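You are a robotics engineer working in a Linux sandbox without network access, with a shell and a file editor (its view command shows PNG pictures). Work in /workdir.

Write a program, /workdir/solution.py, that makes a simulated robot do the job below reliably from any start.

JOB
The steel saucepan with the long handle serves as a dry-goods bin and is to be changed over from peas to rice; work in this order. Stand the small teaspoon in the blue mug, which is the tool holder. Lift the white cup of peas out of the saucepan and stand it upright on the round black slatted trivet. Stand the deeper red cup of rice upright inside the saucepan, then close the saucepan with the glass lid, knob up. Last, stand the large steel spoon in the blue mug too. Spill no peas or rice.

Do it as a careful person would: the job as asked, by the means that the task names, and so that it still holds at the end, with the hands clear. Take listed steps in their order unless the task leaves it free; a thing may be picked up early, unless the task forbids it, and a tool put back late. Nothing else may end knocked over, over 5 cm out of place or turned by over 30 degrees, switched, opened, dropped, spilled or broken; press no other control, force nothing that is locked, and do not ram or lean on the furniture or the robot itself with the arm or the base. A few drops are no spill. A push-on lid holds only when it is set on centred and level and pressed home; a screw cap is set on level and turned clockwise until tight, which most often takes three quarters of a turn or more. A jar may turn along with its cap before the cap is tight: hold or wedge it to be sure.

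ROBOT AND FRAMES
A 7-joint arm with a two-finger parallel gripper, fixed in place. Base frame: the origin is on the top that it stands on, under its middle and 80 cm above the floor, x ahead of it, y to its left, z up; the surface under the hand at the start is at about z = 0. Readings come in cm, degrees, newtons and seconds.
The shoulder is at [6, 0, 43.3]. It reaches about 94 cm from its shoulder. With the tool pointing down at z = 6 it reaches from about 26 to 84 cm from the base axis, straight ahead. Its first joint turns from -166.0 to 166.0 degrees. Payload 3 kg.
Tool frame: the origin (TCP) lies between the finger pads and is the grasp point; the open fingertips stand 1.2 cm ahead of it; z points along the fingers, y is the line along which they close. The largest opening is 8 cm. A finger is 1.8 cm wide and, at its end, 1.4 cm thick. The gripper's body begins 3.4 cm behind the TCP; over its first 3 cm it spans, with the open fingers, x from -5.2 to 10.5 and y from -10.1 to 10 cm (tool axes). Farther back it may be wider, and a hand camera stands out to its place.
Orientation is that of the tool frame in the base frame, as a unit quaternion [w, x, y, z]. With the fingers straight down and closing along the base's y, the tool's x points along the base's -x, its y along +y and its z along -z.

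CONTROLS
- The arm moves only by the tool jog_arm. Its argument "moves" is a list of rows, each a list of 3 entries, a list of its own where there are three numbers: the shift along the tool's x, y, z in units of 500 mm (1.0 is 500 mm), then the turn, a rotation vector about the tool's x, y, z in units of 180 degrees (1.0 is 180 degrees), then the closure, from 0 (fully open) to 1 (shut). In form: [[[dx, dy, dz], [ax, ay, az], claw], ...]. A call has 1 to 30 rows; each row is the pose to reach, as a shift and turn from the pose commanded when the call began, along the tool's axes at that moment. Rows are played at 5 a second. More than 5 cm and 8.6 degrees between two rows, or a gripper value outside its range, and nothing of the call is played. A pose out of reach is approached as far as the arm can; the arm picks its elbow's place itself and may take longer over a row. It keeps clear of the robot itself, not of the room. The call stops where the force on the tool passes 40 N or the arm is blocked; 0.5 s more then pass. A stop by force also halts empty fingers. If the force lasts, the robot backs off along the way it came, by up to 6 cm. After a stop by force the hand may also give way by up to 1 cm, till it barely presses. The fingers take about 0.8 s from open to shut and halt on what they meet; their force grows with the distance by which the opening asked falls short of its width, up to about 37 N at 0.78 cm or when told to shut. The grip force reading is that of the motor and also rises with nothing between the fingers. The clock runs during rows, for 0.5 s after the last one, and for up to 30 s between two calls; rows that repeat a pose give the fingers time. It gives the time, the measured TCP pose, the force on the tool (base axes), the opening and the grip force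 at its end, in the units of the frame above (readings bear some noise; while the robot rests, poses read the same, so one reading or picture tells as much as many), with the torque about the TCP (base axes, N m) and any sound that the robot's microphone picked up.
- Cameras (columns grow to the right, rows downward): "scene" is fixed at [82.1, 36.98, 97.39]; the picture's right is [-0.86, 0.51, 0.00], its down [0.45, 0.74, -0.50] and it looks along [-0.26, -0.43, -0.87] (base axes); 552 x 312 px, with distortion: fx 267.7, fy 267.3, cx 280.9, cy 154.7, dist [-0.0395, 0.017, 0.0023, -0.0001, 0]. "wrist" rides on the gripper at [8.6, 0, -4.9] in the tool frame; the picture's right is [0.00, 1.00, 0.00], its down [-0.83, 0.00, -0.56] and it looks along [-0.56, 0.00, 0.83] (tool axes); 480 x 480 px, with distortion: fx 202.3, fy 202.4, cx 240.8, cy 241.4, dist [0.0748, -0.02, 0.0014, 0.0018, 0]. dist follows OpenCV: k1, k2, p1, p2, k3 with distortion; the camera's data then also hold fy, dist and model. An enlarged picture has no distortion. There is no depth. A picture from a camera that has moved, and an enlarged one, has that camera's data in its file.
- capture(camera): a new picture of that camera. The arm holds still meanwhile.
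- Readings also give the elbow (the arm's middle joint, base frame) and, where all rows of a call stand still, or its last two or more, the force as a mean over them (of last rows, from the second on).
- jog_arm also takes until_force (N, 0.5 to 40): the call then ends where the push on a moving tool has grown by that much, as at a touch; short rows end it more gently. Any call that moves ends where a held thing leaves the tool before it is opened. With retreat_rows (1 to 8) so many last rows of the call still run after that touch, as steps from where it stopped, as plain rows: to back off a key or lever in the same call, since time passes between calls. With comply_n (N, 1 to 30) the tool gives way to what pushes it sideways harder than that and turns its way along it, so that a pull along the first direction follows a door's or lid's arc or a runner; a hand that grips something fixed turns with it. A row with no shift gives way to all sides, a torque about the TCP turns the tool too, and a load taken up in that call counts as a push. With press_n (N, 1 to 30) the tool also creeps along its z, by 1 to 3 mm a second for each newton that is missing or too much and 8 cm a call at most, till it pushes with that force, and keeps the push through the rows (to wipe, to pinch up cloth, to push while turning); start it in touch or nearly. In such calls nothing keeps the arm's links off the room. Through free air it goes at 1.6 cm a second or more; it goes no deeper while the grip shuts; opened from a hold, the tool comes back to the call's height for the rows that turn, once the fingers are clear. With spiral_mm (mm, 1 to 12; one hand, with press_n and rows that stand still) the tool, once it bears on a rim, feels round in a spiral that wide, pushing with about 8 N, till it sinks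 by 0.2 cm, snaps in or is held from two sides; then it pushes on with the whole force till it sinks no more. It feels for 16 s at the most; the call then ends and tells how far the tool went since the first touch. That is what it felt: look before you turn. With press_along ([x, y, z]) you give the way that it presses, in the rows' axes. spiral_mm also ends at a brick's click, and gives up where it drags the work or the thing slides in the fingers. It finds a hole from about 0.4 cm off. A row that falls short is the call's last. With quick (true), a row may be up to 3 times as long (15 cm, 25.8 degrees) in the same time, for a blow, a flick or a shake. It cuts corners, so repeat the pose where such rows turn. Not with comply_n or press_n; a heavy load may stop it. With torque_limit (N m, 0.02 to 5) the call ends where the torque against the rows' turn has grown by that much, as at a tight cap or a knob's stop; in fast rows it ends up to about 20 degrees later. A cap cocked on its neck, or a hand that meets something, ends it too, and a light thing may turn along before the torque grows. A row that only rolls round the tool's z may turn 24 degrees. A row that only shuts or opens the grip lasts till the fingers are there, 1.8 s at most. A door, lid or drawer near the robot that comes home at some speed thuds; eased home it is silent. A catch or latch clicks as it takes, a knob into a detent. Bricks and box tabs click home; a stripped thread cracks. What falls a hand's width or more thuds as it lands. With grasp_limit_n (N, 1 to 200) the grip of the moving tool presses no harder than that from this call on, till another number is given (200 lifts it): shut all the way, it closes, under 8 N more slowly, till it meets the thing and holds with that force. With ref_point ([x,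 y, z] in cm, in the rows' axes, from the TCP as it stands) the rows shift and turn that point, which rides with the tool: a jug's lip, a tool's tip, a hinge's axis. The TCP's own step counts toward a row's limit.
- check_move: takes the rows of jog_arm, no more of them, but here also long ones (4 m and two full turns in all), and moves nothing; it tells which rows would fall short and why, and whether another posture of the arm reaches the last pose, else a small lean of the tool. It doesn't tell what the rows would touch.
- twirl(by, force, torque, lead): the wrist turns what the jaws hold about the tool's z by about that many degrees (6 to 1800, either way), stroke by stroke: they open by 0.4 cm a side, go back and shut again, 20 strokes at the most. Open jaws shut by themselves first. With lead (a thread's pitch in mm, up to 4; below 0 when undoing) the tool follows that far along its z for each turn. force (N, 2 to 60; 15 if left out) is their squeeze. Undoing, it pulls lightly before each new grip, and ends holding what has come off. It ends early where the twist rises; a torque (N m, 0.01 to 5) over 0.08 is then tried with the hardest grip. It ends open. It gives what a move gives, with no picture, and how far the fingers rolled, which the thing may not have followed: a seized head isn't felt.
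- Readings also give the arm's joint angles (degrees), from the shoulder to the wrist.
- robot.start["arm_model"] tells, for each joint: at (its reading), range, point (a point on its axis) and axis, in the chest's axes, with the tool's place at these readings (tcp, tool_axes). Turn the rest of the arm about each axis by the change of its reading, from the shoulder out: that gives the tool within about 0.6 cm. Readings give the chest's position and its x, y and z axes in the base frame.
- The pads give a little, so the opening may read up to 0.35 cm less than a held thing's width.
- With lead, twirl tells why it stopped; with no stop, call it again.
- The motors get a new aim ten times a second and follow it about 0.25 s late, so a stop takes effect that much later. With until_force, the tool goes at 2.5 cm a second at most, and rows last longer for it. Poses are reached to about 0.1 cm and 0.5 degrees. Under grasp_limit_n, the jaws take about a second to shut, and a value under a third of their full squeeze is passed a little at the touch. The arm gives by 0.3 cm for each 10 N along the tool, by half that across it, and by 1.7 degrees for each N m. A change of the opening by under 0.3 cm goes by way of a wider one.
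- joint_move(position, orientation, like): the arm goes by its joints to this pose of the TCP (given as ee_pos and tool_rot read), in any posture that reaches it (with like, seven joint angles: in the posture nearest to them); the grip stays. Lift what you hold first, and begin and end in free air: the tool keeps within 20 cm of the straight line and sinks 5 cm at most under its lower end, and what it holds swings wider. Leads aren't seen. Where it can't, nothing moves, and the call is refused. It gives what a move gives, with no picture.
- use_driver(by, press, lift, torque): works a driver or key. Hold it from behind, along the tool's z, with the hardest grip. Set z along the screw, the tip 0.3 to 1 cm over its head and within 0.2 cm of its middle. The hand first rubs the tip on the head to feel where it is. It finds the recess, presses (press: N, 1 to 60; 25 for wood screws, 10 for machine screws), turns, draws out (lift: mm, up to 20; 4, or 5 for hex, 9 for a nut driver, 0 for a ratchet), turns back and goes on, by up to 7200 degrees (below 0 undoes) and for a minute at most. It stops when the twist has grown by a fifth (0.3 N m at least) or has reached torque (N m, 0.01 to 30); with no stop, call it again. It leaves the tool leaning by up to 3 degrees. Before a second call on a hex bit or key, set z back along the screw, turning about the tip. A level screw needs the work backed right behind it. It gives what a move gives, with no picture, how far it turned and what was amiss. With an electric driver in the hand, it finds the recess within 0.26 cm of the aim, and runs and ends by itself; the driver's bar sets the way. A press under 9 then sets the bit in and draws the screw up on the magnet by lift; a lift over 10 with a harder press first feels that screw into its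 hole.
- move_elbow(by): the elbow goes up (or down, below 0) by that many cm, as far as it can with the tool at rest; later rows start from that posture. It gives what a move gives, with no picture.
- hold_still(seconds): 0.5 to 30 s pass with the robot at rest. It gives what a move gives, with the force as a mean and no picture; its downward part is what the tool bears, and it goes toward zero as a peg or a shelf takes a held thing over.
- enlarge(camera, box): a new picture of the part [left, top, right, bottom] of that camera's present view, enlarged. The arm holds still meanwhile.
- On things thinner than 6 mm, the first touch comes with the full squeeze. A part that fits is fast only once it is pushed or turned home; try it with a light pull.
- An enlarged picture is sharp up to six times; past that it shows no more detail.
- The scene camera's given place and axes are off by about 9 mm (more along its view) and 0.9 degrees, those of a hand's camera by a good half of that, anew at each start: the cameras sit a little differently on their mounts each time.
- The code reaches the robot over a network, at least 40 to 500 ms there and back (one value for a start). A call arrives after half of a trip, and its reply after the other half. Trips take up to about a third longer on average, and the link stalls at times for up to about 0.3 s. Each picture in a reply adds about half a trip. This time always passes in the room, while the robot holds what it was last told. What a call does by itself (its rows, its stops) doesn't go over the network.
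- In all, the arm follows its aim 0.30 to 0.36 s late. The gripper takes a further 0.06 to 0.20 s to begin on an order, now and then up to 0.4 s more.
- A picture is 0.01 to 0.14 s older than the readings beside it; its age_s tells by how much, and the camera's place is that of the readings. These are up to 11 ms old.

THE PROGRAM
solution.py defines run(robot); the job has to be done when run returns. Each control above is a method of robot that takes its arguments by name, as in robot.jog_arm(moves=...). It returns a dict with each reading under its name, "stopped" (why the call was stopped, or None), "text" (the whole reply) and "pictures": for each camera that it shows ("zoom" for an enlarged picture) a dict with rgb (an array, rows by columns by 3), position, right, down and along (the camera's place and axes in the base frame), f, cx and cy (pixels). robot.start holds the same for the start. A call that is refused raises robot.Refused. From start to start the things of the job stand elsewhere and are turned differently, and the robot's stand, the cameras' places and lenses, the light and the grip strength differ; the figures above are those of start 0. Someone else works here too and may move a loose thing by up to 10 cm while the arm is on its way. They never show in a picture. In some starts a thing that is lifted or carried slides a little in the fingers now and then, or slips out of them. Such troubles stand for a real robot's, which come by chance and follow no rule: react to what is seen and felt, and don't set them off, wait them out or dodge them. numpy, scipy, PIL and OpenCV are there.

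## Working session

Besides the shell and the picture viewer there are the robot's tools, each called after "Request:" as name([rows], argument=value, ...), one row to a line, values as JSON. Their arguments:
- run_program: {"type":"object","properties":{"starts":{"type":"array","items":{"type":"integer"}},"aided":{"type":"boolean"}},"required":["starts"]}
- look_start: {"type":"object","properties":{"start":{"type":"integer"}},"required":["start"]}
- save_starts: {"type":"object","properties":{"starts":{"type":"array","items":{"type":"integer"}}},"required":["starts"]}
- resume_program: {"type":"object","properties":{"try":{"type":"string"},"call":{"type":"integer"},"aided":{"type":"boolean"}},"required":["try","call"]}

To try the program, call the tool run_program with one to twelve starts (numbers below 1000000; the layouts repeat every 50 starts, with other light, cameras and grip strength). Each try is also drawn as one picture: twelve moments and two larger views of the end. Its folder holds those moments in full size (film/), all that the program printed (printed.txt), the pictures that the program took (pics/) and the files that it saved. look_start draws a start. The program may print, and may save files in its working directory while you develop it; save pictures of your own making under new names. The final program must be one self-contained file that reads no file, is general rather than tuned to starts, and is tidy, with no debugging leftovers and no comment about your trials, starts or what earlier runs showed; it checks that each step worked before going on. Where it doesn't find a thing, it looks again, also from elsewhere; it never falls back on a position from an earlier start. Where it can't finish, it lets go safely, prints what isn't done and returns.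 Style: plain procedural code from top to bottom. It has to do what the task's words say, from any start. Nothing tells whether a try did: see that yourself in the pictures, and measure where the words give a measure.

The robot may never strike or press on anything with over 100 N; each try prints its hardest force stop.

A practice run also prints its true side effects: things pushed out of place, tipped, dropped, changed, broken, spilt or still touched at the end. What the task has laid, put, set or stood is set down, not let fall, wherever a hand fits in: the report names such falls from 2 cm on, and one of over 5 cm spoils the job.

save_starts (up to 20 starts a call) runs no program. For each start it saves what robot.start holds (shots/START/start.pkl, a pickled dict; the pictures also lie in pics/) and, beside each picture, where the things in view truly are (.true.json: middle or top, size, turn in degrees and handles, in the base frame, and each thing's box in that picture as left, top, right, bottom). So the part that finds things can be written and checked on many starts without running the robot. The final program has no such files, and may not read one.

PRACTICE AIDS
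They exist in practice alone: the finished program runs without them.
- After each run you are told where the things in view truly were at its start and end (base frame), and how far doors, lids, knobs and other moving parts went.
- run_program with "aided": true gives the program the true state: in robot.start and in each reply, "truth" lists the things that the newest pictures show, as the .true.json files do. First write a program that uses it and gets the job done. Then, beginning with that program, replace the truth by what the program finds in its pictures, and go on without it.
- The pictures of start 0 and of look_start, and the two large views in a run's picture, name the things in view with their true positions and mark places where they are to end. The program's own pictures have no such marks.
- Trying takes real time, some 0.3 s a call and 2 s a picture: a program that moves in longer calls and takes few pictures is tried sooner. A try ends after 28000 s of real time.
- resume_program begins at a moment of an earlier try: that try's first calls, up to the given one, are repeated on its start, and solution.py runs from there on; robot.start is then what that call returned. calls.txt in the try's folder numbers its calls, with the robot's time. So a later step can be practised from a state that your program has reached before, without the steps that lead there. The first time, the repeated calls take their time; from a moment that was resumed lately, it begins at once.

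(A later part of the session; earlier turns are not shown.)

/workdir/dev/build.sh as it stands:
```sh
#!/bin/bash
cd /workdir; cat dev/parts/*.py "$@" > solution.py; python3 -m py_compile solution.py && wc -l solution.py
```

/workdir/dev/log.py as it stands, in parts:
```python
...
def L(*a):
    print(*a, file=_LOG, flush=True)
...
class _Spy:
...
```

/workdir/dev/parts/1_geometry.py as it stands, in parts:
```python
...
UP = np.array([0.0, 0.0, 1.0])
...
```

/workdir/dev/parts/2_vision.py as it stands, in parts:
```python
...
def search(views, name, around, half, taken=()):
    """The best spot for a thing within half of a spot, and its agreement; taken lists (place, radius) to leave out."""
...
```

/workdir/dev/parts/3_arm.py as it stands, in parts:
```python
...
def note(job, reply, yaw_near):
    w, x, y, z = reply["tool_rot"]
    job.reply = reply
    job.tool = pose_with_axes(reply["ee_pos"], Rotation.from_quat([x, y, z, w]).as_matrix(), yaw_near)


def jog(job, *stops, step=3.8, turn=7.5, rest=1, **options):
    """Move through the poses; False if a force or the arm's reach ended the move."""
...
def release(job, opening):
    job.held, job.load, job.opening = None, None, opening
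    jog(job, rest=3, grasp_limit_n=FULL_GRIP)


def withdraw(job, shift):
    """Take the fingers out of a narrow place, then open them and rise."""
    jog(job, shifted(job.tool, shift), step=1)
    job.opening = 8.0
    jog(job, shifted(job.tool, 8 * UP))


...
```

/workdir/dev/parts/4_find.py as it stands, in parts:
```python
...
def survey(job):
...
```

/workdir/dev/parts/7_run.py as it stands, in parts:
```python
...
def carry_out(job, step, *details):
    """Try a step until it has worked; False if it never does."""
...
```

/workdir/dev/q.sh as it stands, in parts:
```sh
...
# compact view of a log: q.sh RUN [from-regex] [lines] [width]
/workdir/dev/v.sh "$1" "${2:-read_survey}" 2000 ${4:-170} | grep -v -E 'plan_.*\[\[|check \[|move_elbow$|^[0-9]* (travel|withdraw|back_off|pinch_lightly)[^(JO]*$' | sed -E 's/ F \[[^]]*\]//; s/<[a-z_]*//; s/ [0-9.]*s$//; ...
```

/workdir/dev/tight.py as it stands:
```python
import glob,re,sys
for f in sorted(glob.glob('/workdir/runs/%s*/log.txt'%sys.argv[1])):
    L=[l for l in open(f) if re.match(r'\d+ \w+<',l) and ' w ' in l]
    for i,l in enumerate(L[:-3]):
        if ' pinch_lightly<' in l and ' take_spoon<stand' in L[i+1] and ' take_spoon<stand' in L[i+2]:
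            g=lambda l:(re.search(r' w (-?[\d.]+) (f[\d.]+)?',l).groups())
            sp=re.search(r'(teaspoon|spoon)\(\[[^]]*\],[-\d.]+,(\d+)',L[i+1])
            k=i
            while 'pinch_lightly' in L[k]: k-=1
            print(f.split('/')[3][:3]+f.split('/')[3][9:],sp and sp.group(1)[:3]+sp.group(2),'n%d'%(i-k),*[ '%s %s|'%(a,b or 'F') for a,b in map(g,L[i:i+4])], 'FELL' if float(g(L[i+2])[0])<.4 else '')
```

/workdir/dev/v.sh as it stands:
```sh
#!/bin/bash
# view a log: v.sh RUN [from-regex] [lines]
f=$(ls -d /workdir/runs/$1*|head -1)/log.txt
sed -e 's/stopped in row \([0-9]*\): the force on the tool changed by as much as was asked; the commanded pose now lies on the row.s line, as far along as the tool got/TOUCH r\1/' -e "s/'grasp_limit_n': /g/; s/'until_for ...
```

```bash
cd /workdir; python3 dev/tight.py 066 | sort -k2.1,2.3 -k5,5V; dev/v.sh 066_start36 read_survey 400 210 | grep -v -E 'plan_|move_elbow|search|pinch_lightly<[^(]*$' | sed -E 's/ F \[[^]]*\]//; s/<[a-z_]*//; s/ [0-9.]*s$//' | awk '{print} /cupofpeas/{exit}' | head -100
```

```text
 * read_survey ([],[0.23,-0.18,-0.06,0.29,-0.63,0.1],[64.7,13.8,0.0,90.0])
18 travel [79.24,11.26,11.29] w 7.98 
22 travel [79.28,11.27,11.11] w 7.98 
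23 take_spoon {g200} [79.17,11.2,11.19] w 0.0 f19.3 
24 lower {u5} [79.21,11.31,2.51] w 0.0 f19.8 teaspoon([72.3,2.8,0.7],-166.0,0)
26 touch {u3} [79.24,11.13,1.25] w 0.0 f19.2 
29 touch {u2} [79.28,11.17,1.25] w 2.1 TOUCH r6 
54 release {g200} [79.28,11.18,1.25] w 1.52 
55 back_off [79.26,11.15,7.24] w 1.52 
56 back_off {g200} [79.18,11.21,13.28] w 7.99 
59 travel [79.18,11.06,11.19] w 7.99 
63 travel [75.89,3.7,11.24] w 7.99 
67 travel [75.99,3.68,11.21] w 7.99 
68 take_spoon {g200} [75.98,3.68,11.2] w 0.0 f17.9 
69 lower {u5} [75.91,3.59,2.39] w 0.0 f17.0 
71 touch {u3} [75.93,3.72,1.88] w 0.0 f17.1 TOUCH r6 
74 touch {u2} [75.9,3.64,1.24] w 2.09 TOUCH r11 
75 pinch_lightly [75.9,3.64,1.24] w 0.85 f1.7 teaspoon([72.3,2.8,0.7],-167.0,4)
80 take_spoon [75.91,3.69,10.63] w 0.83 f3.2 teaspoon([74.1,3.2,5.9],-165.0,59)
81 grip {g25} [75.91,3.69,10.62] w 0.83 f3.2 
82 take_spoon [75.92,3.65,12.6] w 0.85 f3.1 teaspoon([75.6,3.6,7.1],-164.0,81)
84 travel [81.72,-20.06,23.78] w 0.84 f2.3 teaspoon([84.1,-20.8,19.1],-17.0,111)
88 travel [81.88,-20.15,23.65] w 0.84 f2.9 teaspoon([84.3,-20.8,19.0],-15.0,111)
 * measure_hinge [76.2,5.35,1.5]
91 stand_spoon [82.51,-19.98,21.65] w 0.84 f3.2 teaspoon([83.1,-20.2,16.4],-179.0,89)
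92 touch {u2} [82.56,-20.07,13.98] w 0.84 f3.3 teaspoon([83.2,-20.2,8.7],175.0,89)
93 touch {u2} [82.58,-19.95,12.87] w 0.83 f2.7 TOUCH r6 teaspoon([83.2,-20.1,7.9],179.0,89)
94 stand_spoon [82.56,-19.99,21.74] w 0.83 f2.9 teaspoon([83.2,-20.2,16.8],179.0,89)
95 back_off [82.59,-20.01,27.8] w 0.83 f3.2 teaspoon([83.2,-20.2,22.8],179.0,89)
97 travel [77.11,-5.08,27.76] w 0.83 f2.9 teaspoon([77.4,-3.8,22.7],74.0,69)
98 travel [74.6,1.93,11.04] w 0.83 f2.9 teaspoon([76.4,3.0,6.1],31.0,63)
100 touch {u4} [74.59,1.91,8.03] w 0.83 f2.4 teaspoon([77.4,3.5,4.4],30.0,39)
101 grip {g1} [74.59,1.9,8.03] w 0.83 f3.1 
102 lay_down {u10} [74.52,2.05,1.56] w 0.77 f3.1 teaspoon([77.4,3.7,0.8],30.0,3)
103 release {g200} [74.52,2.04,1.55] w 1.99 teaspoon([77.4,3.6,0.7],30.0,5)
104 withdraw [74.52,1.98,4.53] w 1.99 
105 withdraw [74.53,1.96,12.53] w 8.02 
109 travel [74.08,1.93,11.18] w 8.02 
112 travel [74.18,1.92,11.2] w 8.02 
113 take_spoon {g200} [74.13,1.87,11.2] w 0.0 f19.6 
114 lower {u5} [74.16,1.85,2.44] w 0.0 f19.8 
116 touch {u3} [74.12,1.87,1.89] w 0.0 f19.9 TOUCH r7 
119 touch {u2} [74.14,1.93,1.24] w 2.11 TOUCH r11 
125 take_spoon [74.26,1.99,10.65] w 0.84 f3.0 teaspoon([75.8,2.9,6.0],30.0,60)
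126 grip {g25} [74.26,1.99,10.64] w 0.84 f3.2 
127 take_spoon [74.23,1.99,12.73] w 0.84 f3.6 teaspoon([74.4,2.1,7.3],31.0,82)
129 travel [75.51,-1.41,23.67] w 0.01 f19.5 stopped in row 9: the held thing left the tool; the commanded pose is now the measured one teaspoon([66.5,-2.9,0.7],30.0,5)
130 back_off [75.48,-1.45,29.61] w 0.01 f19.3 
131 back_off {g200} [75.48,-1.45,29.59] w 8.02 
132 travel [49.68,-5.18,42.94] w 8.02 
134 overlook [47.46,7.75,42.94] w 8.02 
136 overlook [48.1,-13.76,42.98] w 8.02 
138 overlook [60.18,-14.72,42.03] w 8.02 
140 overlook [51.81,-5.28,42.02] w 8.02 
142 overlook [73.86,2.88,37.85] w 8.02 
145 travel [71.65,0.49,37.95] w 8.02 J[57,47,-70,93,31,72,-96] 
146 travel [70.42,-0.49,12.18] w 8.02 J[47,65,-54,99,65,54,-65] 
150 travel [70.52,-0.5,12.22] w 8.02 
151 drag {g200} [70.55,-0.43,12.23] w 0.0 f12.9 
152 lower {u5} [70.55,-0.46,3.73] w 0.0 f13.4 
154 touch {u2} [70.47,-0.55,2.31] w 0.0 f13.0 TOUCH r13 teaspoon([66.5,-2.8,0.7],30.0,3)
155 drag {p4} [70.5,-0.53,2.3] w 0.0 f12.8 
156 drag {p4} [70.95,7.43,2.27] w 0.0 f13.1 teaspoon([67.0,5.1,0.7],30.0,2)
157 withdraw [70.83,7.56,5.03] w 0.0 f12.2 teaspoon([66.9,5.2,0.7],30.0,0)
158 withdraw [70.91,7.49,13.09] w 7.99 
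162 travel [63.61,3.4,11.19] w 7.99 
166 travel [63.83,3.41,11.19] w 7.99 
167 take_spoon {g200} [63.7,3.42,11.17] w 0.01 f19.1 
168 lower {u5} [63.67,3.6,2.43] w 0.01 f19.5 
170 touch {u3} [63.74,3.47,1.91] w 0.01 f19.5 TOUCH r7 
173 touch {u2} [63.72,3.39,1.26] w 2.12 TOUCH r11 
174 pinch_lightly [63.7,3.39,1.25] w 0.85 f1.6 teaspoon([67.0,5.2,0.7],30.0,4)
179 take_spoon [63.77,3.39,10.62] w 0.85 f3.8 teaspoon([65.4,4.4,5.9],31.0,59)
180 grip {g25} [63.77,3.39,10.61] w 0.85 f3.5 
181 take_spoon [63.75,3.37,12.59] w 0.85 f2.9 teaspoon([63.9,3.5,7.1],33.0,82)
183 travel [76.59,-13.23,23.72] w 0.85 f3.1 teaspoon([77.9,-15.3,18.8],-57.0,111)
184 travel [81.72,-20.05,23.65] w 0.85 f3.0 teaspoon([84.4,-20.8,19.1],-16.0,115)
188 travel [81.88,-20.11,23.63] w 0.84 f3.4 teaspoon([84.4,-20.8,19.0],-15.0,112)
 * measure_hinge [77.6,5.35,1.5]
191 stand_spoon [82.59,-20.05,21.71] w 0.84 f2.9 teaspoon([83.2,-20.2,16.5],178.0,89)
192 touch {u2} [82.6,-20.07,13.97] w 0.84 f3.1 teaspoon([83.2,-20.2,8.7],178.0,89)
193 touch {u2} [82.65,-20.07,12.82] w 0.83 f2.6 TOUCH r6 teaspoon([83.2,-20.3,7.8],-162.0,89)
194 stand_spoon [82.58,-20.12,21.77] w 0.83 f2.9 teaspoon([83.1,-20.3,16.8],-170.0,88)
195 back_off [82.59,-20.15,27.76] w 0.83 f2.9 teaspoon([83.1,-20.4,22.8],-170.0,88)
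198 travel [82.66,-20.03,21.74] w 0.83 f3.0 teaspoon([83.3,-20.2,16.7],-176.0,89)
202 travel [82.54,-20.08,21.74] w 0.83 f2.6 teaspoon([83.1,-20.3,16.7],174.0,88)
 * measure_hinge [62.9,1.45,0.5]
205 stand_spoon [81.64,-20.02,25.54] w 0.83 f2.6 teaspoon([83.5,-20.6,20.9],-18.0,105)
206 touch {u2} [81.65,-20.06,17.89] w 0.83 f2.8 teaspoon([83.5,-20.6,13.3],-18.0,105)
207 touch {u2} [81.69,-20.0,13.03] w 0.83 f3.3 teaspoon([83.6,-20.5,8.4],-17.0,105)
208 stand_spoon [81.65,-20.08,25.63] w 0.83 f3.2 teaspoon([83.5,-20.6,21.0],-17.0,105)
209 back_off [81.62,-20.12,31.65] w 0.83 f2.2 teaspoon([83.5,-20.6,27.0],-17.0,105)
211 travel [73.19,-4.06,31.7] w 0.83 f2.4 teaspoon([73.2,-4.0,26.5],72.0,83)
212 travel [67.57,6.88,13.97] w 0.83 f2.8 teaspoon([68.7,6.9,8.8],1.0,73)
214 touch {u4} [67.41,6.66,11.03] w 0.71 f24.5 teaspoon([68.3,6.7,6.5],2.0,71)
215 grip {g1} [67.42,6.65,11.03] w 0.74 f2.6 
216 lay_down {u10} [67.39,6.76,1.62] w 0.74 f1.9 teaspoon([70.2,6.7,0.9],-1.0,3)
217 release {g200} [67.39,6.76,1.62] w 1.88 teaspoon([70.2,6.8,0.7],-1.0,0)
218 withdraw [67.42,6.78,4.62] w 1.88 
219 withdraw [67.44,6.75,12.58] w 8.0 
```

View /workdir/runs/066_start36/film.png

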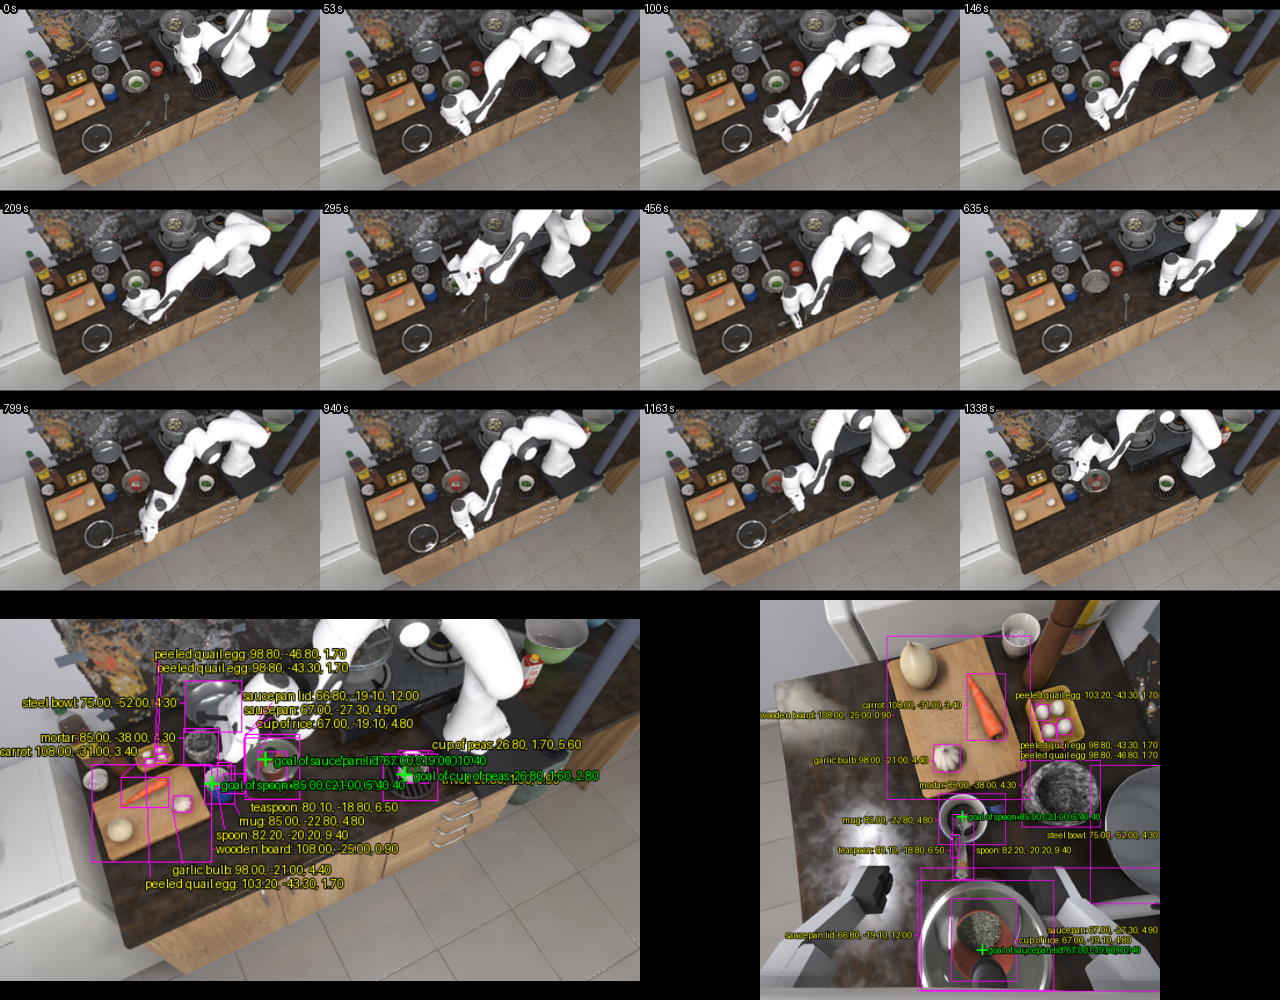

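```bash
cd /workdir
cat > dev/t_tight.py <<'E'

_pl = pinch_lightly
def pinch_lightly(job, name, low):
    _pl(job, name, low)
    for rep in range(1):
      for prev in (0.81, 0.77, 0.73, 0.68):
        out = []
        for ask, limit in ((0, None), (.1, None), (.2, None), (.3, None), (.4, None), (0, 10), (0, 25), (0, 36), (.1, 25), (.3, 25)):
            job.opening = 1.9; jog(job, rest=1, grasp_limit_n=200)
            job.opening = prev; jog(job, rest=3); f0 = job.reply["finger_force"]
            job.opening = ask; jog(job, rest=3, **({'grasp_limit_n': limit} if limit else {}))
            out.append('%.0f>%2.0f' % (f0, job.reply["finger_force"]))
        L('RES', prev, job.reply["grip_width"], *out)
    raise SystemExit
def run(robot):
    robot = _Spy(robot)
    job = SimpleNamespace(robot=robot, mount=np.zeros(6), spots={}, in_mug=[], held=None, load=None, opening=8.)
    joints = robot.start["joint angles"]
    note(job, robot.start, joints[0] + joints[2] - joints[6])
    survey(job)
    try: carry_out(job, stand_spoon, "teaspoon")
    except SystemExit: pass
    release(job, 3); withdraw(job, 3 * UP)
E
dev/build.sh dev/log.py dev/t_tight.py; for r in 30 33 35 5 15; do echo "== $r"; dev/v.sh 066_start$r read_survey 300 210 | grep -E -B2 'grip<take_spoon|left the tool|line_up.* w 0.0|grip<take' | grep -v -E '^--|plan_|search|move_elb'| sed -E 's/ F \[[^]]*\]//; s/<[a-z_]*//; s/stopped in row//; s/; the comm.*one//' | grep -E 'spoon|left' | head -12; done
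```

```text
1392 solution.py
== 30
39 take_spoon [71.8,6.24,9.72] w 0.69  13: the held thing left the tool teaspoon([73.8,5.0,0.7],-30.0,0)
67 take_spoon [70.62,6.85,10.65] w 0.84 f4.6 teaspoon([72.3,5.9,5.9],-30.0,59)
104 travel [29.45,6.91,13.58] w 0.0 f27.4 J[-72,-28,115,169,75,28,-152]  19: the held thing left the tool cupofpeas([25.7,4.8,5
263 take_spoon [48.72,2.8,13.7] w 1.14 f2.7 spoon([51.5,2.1,7.9],-14.0,58)
== 33
37 take_spoon [59.4,2.94,10.61] w 0.74  14: the held thing left the tool teaspoon([61.1,2.7,0.7],8.0,18)
61 take_spoon [57.36,2.23,10.64] w 0.86 f3.2 teaspoon([59.3,2.5,5.9],7.0,59)
== 35
35 take_spoon [60.64,6.08,10.7] w 0.82 f3.2 teaspoon([58.9,6.8,6.0],158.0,60)
37 take_spoon [60.71,6.08,12.69] w 0.82 f3.9 teaspoon([60.2,6.2,7.3],160.0,79)
39 travel [66.31,-7.01,23.66] w 0.01 f20.3  10: the held thing left the tool ['heard: thud'] teaspoon([78.1,-11.0,0.8],165.0,
94 take_spoon [81.24,-1.88,10.73] w 0.82 f3.7 teaspoon([79.5,-1.4,6.0],165.0,61)
244 take_spoon [64.86,1.84,13.78] w 1.14 f2.6 spoon([62.1,1.8,8.0],-179.0,59)
== 5
102 take_spoon [80.16,-3.67,8.99] w 0.76  12: the held thing left the tool teaspoon([80.2,-1.2,0.7],88.0,0)
139 pinch_lightly [80.04,-4.97,1.24] w 1.15  2: the held thing left the tool 
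145 pinch_lightly [80.04,-4.97,1.24] w 0.86  4: the held thing left the tool 
147 pinch_lightly [80.04,-4.97,1.24] w 1.16  4: the held thing left the tool 
151 pinch_lightly [80.05,-4.98,1.24] w 1.13  4: the held thing left the tool 
158 take_spoon [80.06,-4.91,10.57] w 0.8 f4.6 teaspoon([80.2,-2.9,5.9],87.0,59)
== 15
46 pinch_lightly [51.06,2.22,1.24] w 0.83 f2.4 teaspoon([54.9,2.0,0.7],-3.0,3)
47 take_spoon [51.23,2.34,10.71] w 0.84 f2.8 teaspoon([53.2,2.2,5.9],-3.0,59)
108 pinch_lightly [56.14,2.69,1.25] w 0.82 f2.1 teaspoon([52.4,2.8,0.7],179.0,4)
109 take_spoon [56.22,2.7,10.65] w 0.82 f1.9 teaspoon([54.3,2.7,5.9],-179.0,59)
233 pinch_lightly [51.48,9.61,1.24] w 1.27  4: the held thing left the tool 
238 take_spoon [51.47,9.64,13.84] w 1.16 f3.8 spoon([54.2,9.3,8.0],-7.0,59)
```

Request:
run_program(starts=[36,25], aided=true)

```text
start 36: the program ran to its end; ended at 417 s after 168 calls; force stops 0; side effects: none; picture: runs/067_start36/film.png
truly, at the start (base frame, cm): teaspoon middle [75.7, 9.8, 0.7], turned -158.0 degrees; mug middle [85.0, -22.8, 4.8], turned -90.0 degrees; cup of peas middle [67.0, -19.0, 4.3], turned 180.0 degrees; trivet middle [26.8, 1.6, 0.9], turned -105.0 degrees; cup of rice middle [49.9, -24.4, 4.3], turned -20.0 degrees; saucepan middle [67.0, -27.4, 4.9], turned -90.0 degrees; saucepan lid middle [102.5, 2.8, 2.9], turned -96.0 degrees; spoon middle [55.9, 2.3, 0.9], turned -119.0 degrees
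truly, at the end (base frame, cm): teaspoon middle [72.6, 0.8, 0.7], turned -146.0 degrees; mug middle [85.0, -22.8, 4.8], turned -90.0 degrees; cup of peas middle [67.0, -19.0, 4.3], turned 180.0 degrees; trivet middle [26.8, 1.6, 0.9], turned -105.0 degrees; cup of rice middle [49.9, -24.4, 4.3], turned -20.0 degrees; saucepan middle [67.0, -27.4, 4.9], turned -90.0 degrees; saucepan lid middle [102.5, 2.8, 2.9], turned -96.0 degrees; spoon middle [55.9, 2.3, 0.9], turned -119.0 degrees; garlic bulb middle [98.0, -21.0, 4.4], turned -160.0 degrees; mortar middle [85.0, -38.0, 4.3], turned 180.0 degrees; wooden board middle [108.0, -25.0, 0.9], turned -178.0 degrees
truly, parts that move: left burner knob turns from 0 (shut) to 160 (open) degrees: 0 at the start, 0 to 0 on the way, 0 at the end; right pot cupboard door turns from 0 (shut) to 108 (open) degrees: 0 at the start, 0 to 0 on the way, 0 at the end; left pot cupboard door turns from 0 (shut) to 108 (open) degrees: 0 at the start, 0 to 0 on the way, 0 at the end
Trouble: the teaspoon has moved.

start 25: the program ran to its end; ended at 394 s after 158 calls; force stops 0; side effects: none; picture: runs/067_start25/film.png
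truly, at the start (base frame, cm): teaspoon middle [64.8, 53.9, 0.7], turned 61.0 degrees; mug middle [67.3, 36.1, 4.8], turned -134.0 degrees; cup of peas middle [53.7, 26.9, 4.3], turned -135.0 degrees; trivet middle [21.7, 29.2, 0.9], turned 33.0 degrees; cup of rice middle [38.2, 19.8, 4.3], turned -135.0 degrees; saucepan middle [59.6, 21.0, 4.9], turned -45.0 degrees; saucepan lid middle [76.4, 76.9, 2.9], turned 119.0 degrees; spoon middle [39.0, 42.4, 0.9], turned 140.0 degrees; quail egg middle [44.1, -16.2, 18.5], turned 14.0 degrees; quail egg middle [41.0, -16.7, 18.1], turned 13.0 degrees; quail egg middle [44.3, -20.5, 20.0], turned 70.0 degrees; aluminium pot middle [40.0, -18.7, 18.4], turned -135.0 degrees; quail egg middle [45.9, -19.1, 18.0], turned -6.0 degrees; quail egg middle [43.0, -18.8, 17.5], turned -105.0 degrees; quail egg middle [41.9, -21.1, 19.0], turned -66.0 degrees; quail egg middle [39.8, -19.5, 17.7], turned 74.0 degrees
truly, at the end (base frame, cm): teaspoon middle [64.8, 53.9, 0.7], turned 61.0 degrees; mug middle [67.3, 36.1, 4.8], turned -134.0 degrees; cup of peas middle [53.7, 26.9, 4.3], turned -135.0 degrees; trivet middle [21.7, 29.2, 0.9], turned 33.0 degrees; cup of rice middle [38.2, 19.8, 4.3], turned -135.0 degrees; saucepan middle [59.6, 21.0, 4.9], turned -45.0 degrees; saucepan lid middle [76.4, 76.9, 2.9], turned 119.0 degrees; garlic bulb middle [77.1, 47.4, 4.4], turned -115.0 degrees; wooden board middle [87.0, 51.6, 0.9], turned -133.0 degrees; carrot middle [91.2, 47.4, 3.4], turned -127.0 degrees; onion middle [90.5, 62.2, 5.7], turned -135.0 degrees; mortar middle [79.9, 26.2, 4.3], turned -135.0 degrees; peeled quail egg middle [93.4, 32.2, 1.7], turned 45.0 degrees; peeled quail egg middle [96.5, 35.3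, 1.7], turned -117.0 degrees; yellow dish middle [96.2, 32.5, 1.5], turned -135.0 degrees; peeled quail egg middle [95.8, 29.8, 1.7], turned 28.0 degrees
```

```bash
cd /workdir; echo "prev w | 0 .1 .2 .3 .4 0/10 0/25 0/36 .1/25 .3/25"; grep -E '^RES' runs/067*/log.txt | cut -c10-
```

```text
prev w | 0 .1 .2 .3 .4 0/10 0/25 0/36 .1/25 .3/25
start25/log.txt:RES 0.81 0.73 3> 4 3> 3 3> 3 3>20 4>20 0>16 3>23 0>29 18>24 0>23
start25/log.txt:RES 0.77 0.76 4> 4 3> 4 3> 3 3>21 4>20 3>20 3>24 4> 4 4>23 4>20
start25/log.txt:RES 0.73 0.77 4> 4 4> 5 18>24 3>21 4>20 4>20 4>23 4> 4 5>23 4>21
start25/log.txt:RES 0.68 0.75 20>20 20>20 20>24 4>21 20>20 19>19 20>25 4> 4 4>24 4>21
start36/log.txt:RES 0.81 0.83 3>24 3> 2 2>25 3> 3 2>19 2>17 2> 2 3> 3 3>24 3> 4
start36/log.txt:RES 0.77 0.82 4> 4 4> 4 4> 4 3> 3 3>17 3>17 2> 2 4> 3 4> 4 4> 4
start36/log.txt:RES 0.73 0.76 5> 4 4> 4 4> 4 4> 4 4>18 17>17 16>17 16>16 17>17 17>17
start36/log.txt:RES 0.68 0.76 16>17 16>17 16>17 16>17 16>17 16>16 17>17 17>17 17>17 17>17
```

```bash
cd /workdir; cat > dev/hinges.py <<'E'
import glob,re,sys,numpy as np
for f in sorted(glob.glob('/workdir/runs/%s*/log.txt'%sys.argv[1])):
    T={};base=None;meas=None
    for l in open(f):
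        for m in re.finditer(r' (teaspoon|spoon)\(\[([-\d.]+),([-\d.]+),([-\d.]+)\],([-\d.]+),(\d+)',l): T[m.group(1)]=np.array(list(map(float,m.groups()[1:])))
        m=re.search(r'measure_hinge (\[.*\])',l)
        if m: meas=eval(m.group(1))
        m=re.match(r'(\d+) (\S+) +(\{.*?\})? *\[([-\d.]+), ([-\d.]+), ([-\d.]+)\].* w ([-\d.]+) (f[\d.]+)?',l)
        if not m: continue
        p=np.array(list(map(float,m.groups()[3:6]))); 
        near=min(T,key=lambda k:np.linalg.norm(T[k][:3]-p)) if T else None
        if m.group(2)=='take_spoon<stand_spoon' and p[2]>9: base=(near,np.linalg.norm(T[near][:3]-p),T[near][4],m.group(8))
        if m.group(2)=='stand_spoon' and base and meas:
            d=np.linalg.norm(T[base[0]][:3]-p)
            changed=abs(meas[0]-58)>.05
            if abs(d-base[1])>.25 or changed or abs(T[base[0]][4]-(97 if base[0]=='teaspoon' else 97))>9: print(f.split('/')[3],m.group(1),base[0],'lift tilt',base[2],base[3],'| slid %.1f'%(d-base[1]),'tilt',T[base[0]][4],m.group(8),'meas',meas if changed else '-')
            meas=None
E
python3 dev/hinges.py '0[56]'; grep -c measure_hinge runs/0[56]*/log.txt | awk -F: '{s+=$2} END{print s}'; dev/v.sh 066_start36 '^219 ' 300 210 | grep -E 'stand_spoon|measure|grip<|release' | sed -E 's/ F \[[^]]*\]//; s/<[a-z_]*//' | grep -E 'teasp|meas|grip' | tail -22 | head -16
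```

```text
051_start12 455 spoon lift tilt 58.0 None | slid 0.0 tilt 98.0 None meas [63.6, 4.6, 0.5]
051_start27 59 teaspoon lift tilt 57.0 None | slid -0.5 tilt 98.0 None meas -
055_start3 46 teaspoon lift tilt 79.0 f3.0 | slid -0.3 tilt 102.0 f2.8 meas -
055_start5 66 teaspoon lift tilt 57.0 None | slid -0.3 tilt 98.0 None meas -
056_start11 77 teaspoon lift tilt 59.0 f20.9 | slid -0.8 tilt 100.0 f19.0 meas -
056_start13 44 teaspoon lift tilt 59.0 None | slid -0.7 tilt 95.0 None meas [62.9, 4.15, 0.0]
056_start13 179 spoon lift tilt 58.0 None | slid -0.4 tilt 100.0 None meas -
056_start13 196 spoon lift tilt 58.0 None | slid -0.9 tilt 96.0 None meas -
056_start15 498 teaspoon lift tilt 160.0 None | slid -0.3 tilt 110.0 None meas [49.6, 4.9, -0.5]
056_start15 542 teaspoon lift tilt 123.0 None | slid -0.4 tilt 81.0 None meas -
056_start22 48 teaspoon lift tilt 75.0 f3.7 | slid -0.1 tilt 97.0 f4.1 meas [75.5, 2.95, 0.0]
056_start25 46 teaspoon lift tilt 81.0 f2.9 | slid -0.2 tilt 97.0 f3.3 meas [65.7, 3.4, -0.5]
056_start26 51 teaspoon lift tilt 60.0 None | slid -0.0 tilt 112.0 None meas [46.8, 2.05, 1.5]
056_start26 65 teaspoon lift tilt 60.0 None | slid 0.0 tilt 101.0 None meas [57.3, 2.95, 1.0]
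056_start5 59 teaspoon lift tilt 58.0 None | slid -0.4 tilt 100.0 None meas -
058_start18 317 spoon lift tilt 61.0 f20.9 | slid 0.1 tilt 100.0 f21.2 meas [65.0, 4.45, 0.5]
058_start21 79 teaspoon lift tilt 58.0 None | slid -0.5 tilt 102.0 None meas -
058_start21 218 spoon lift tilt 58.0 None | slid 0.0 tilt 100.0 f29.9 meas [62.9, 3.25, 0.5]
061_start32 87 teaspoon lift tilt 127.0 f4.1 | slid -0.2 tilt 87.0 None meas -
063_start27 105 teaspoon lift tilt 58.0 None | slid -0.0 tilt 94.0 None meas [62.2, 5.35, 0.5]
063_start27 151 teaspoon lift tilt 69.0 f3.9 | slid 0.1 tilt 94.0 f4.5 meas [76.2, 4.45, -1.0]
064_start37 95 teaspoon lift tilt 80.0 f3.1 | slid -0.0 tilt 99.0 f2.8 meas [80.4, 3.25, 0.5]
066_start15 62 teaspoon lift tilt 59.0 f27.7 | slid -0.3 tilt 101.0 f26.9 meas -
066_start30 79 teaspoon lift tilt 59.0 f24.0 | slid -0.3 tilt 94.0 f23.4 meas [67.1, 5.2, 1.0]
066_start30 292 spoon lift tilt 58.0 f19.8 | slid -0.2 tilt 101.0 f20.5 meas [47.5, 4.15, 0.5]
066_start33 73 teaspoon lift tilt 80.0 f3.3 | slid -0.1 tilt 98.0 f3.4 meas [76.2, 3.55, 0.5]
066_start34 48 teaspoon lift tilt 87.0 f2.3 | slid -0.4 tilt 104.0 f2.1 meas -
066_start35 105 teaspoon lift tilt 81.0 f3.4 | slid -0.3 tilt 103.0 f3.3 meas -
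066_start36 91 teaspoon lift tilt 81.0 f3.1 | slid -0.2 tilt 89.0 f3.2 meas [76.2, 5.35, 1.5]
066_start36 191 teaspoon lift tilt 82.0 f2.9 | slid -0.2 tilt 89.0 f2.9 meas [77.6, 5.35, 1.5]
066_start36 205 teaspoon lift tilt 82.0 f2.9 | slid -0.5 tilt 105.0 f2.6 meas [62.9, 1.45, 0.5]
066_start36 249 teaspoon lift tilt 80.0 f3.7 | slid -0.1 tilt 86.0 f2.9 meas [84.6, 5.35, 1.0]
066_start36 263 teaspoon lift tilt 80.0 f3.7 | slid -0.4 tilt 105.0 f3.3 meas [66.4, 1.3, 0.5]
066_start36 277 teaspoon lift tilt 80.0 f3.7 | slid -0.3 tilt 79.0 f3.0 meas [90.9, 5.35, 1.5]
066_start5 169 teaspoon lift tilt 59.0 f29.7 | slid -0.4 tilt 99.0 f28.6 meas -
116
237 take_spoon [66.52,6.9,10.61] w 0.84 f3.8 teaspoon([68.5,6.9,5.9],-1.0,59)
238 grip {g25} [66.51,6.9,10.61] w 0.84 f3.6 
239 take_spoon [66.49,6.89,12.59] w 0.87 f3.7 teaspoon([66.9,6.9,7.1],1.0,80)
 * measure_hinge [84.6,5.35,1.0] 4.5s
249 stand_spoon [82.69,-20.17,21.86] w 0.86 f2.9 teaspoon([82.9,-20.3,16.5],173.0,86)
250 touch {u2} [82.74,-20.25,14.06] w 0.86 f3.5 teaspoon([82.9,-20.3,8.7],173.0,86)
251 touch {u2} [82.7,-20.21,13.0] w 0.86 f3.3 TOUCH r5 teaspoon([83.0,-20.3,7.8],167.0,86)
252 stand_spoon [82.72,-20.24,21.94] w 0.84 f3.0 teaspoon([83.0,-20.3,16.8],166.0,86)
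 * measure_hinge [66.4,1.3,0.5] 2.5s
263 stand_spoon [81.67,-20.04,25.7] w 0.84 f3.3 teaspoon([83.5,-20.6,21.0],-17.0,105)
264 touch {u2} [81.72,-19.96,17.78] w 0.84 f2.6 teaspoon([83.6,-20.5,13.1],-17.0,106)
265 touch {u2} [81.71,-20.06,13.33] w 0.84 f2.7 teaspoon([83.6,-20.6,8.6],-15.0,105)
266 stand_spoon [81.63,-20.02,25.83] w 0.84 f3.3 teaspoon([83.5,-20.5,21.0],-15.0,105)
 * measure_hinge [90.9,5.35,1.5] 20.2s
277 stand_spoon [82.82,-20.19,22.01] w 0.84 f3.0 teaspoon([82.5,-20.2,16.8],167.0,79)
278 touch {u2} [82.88,-20.11,14.17] w 0.84 f3.0 teaspoon([81.5,-19.7,9.5],165.0,63)
```

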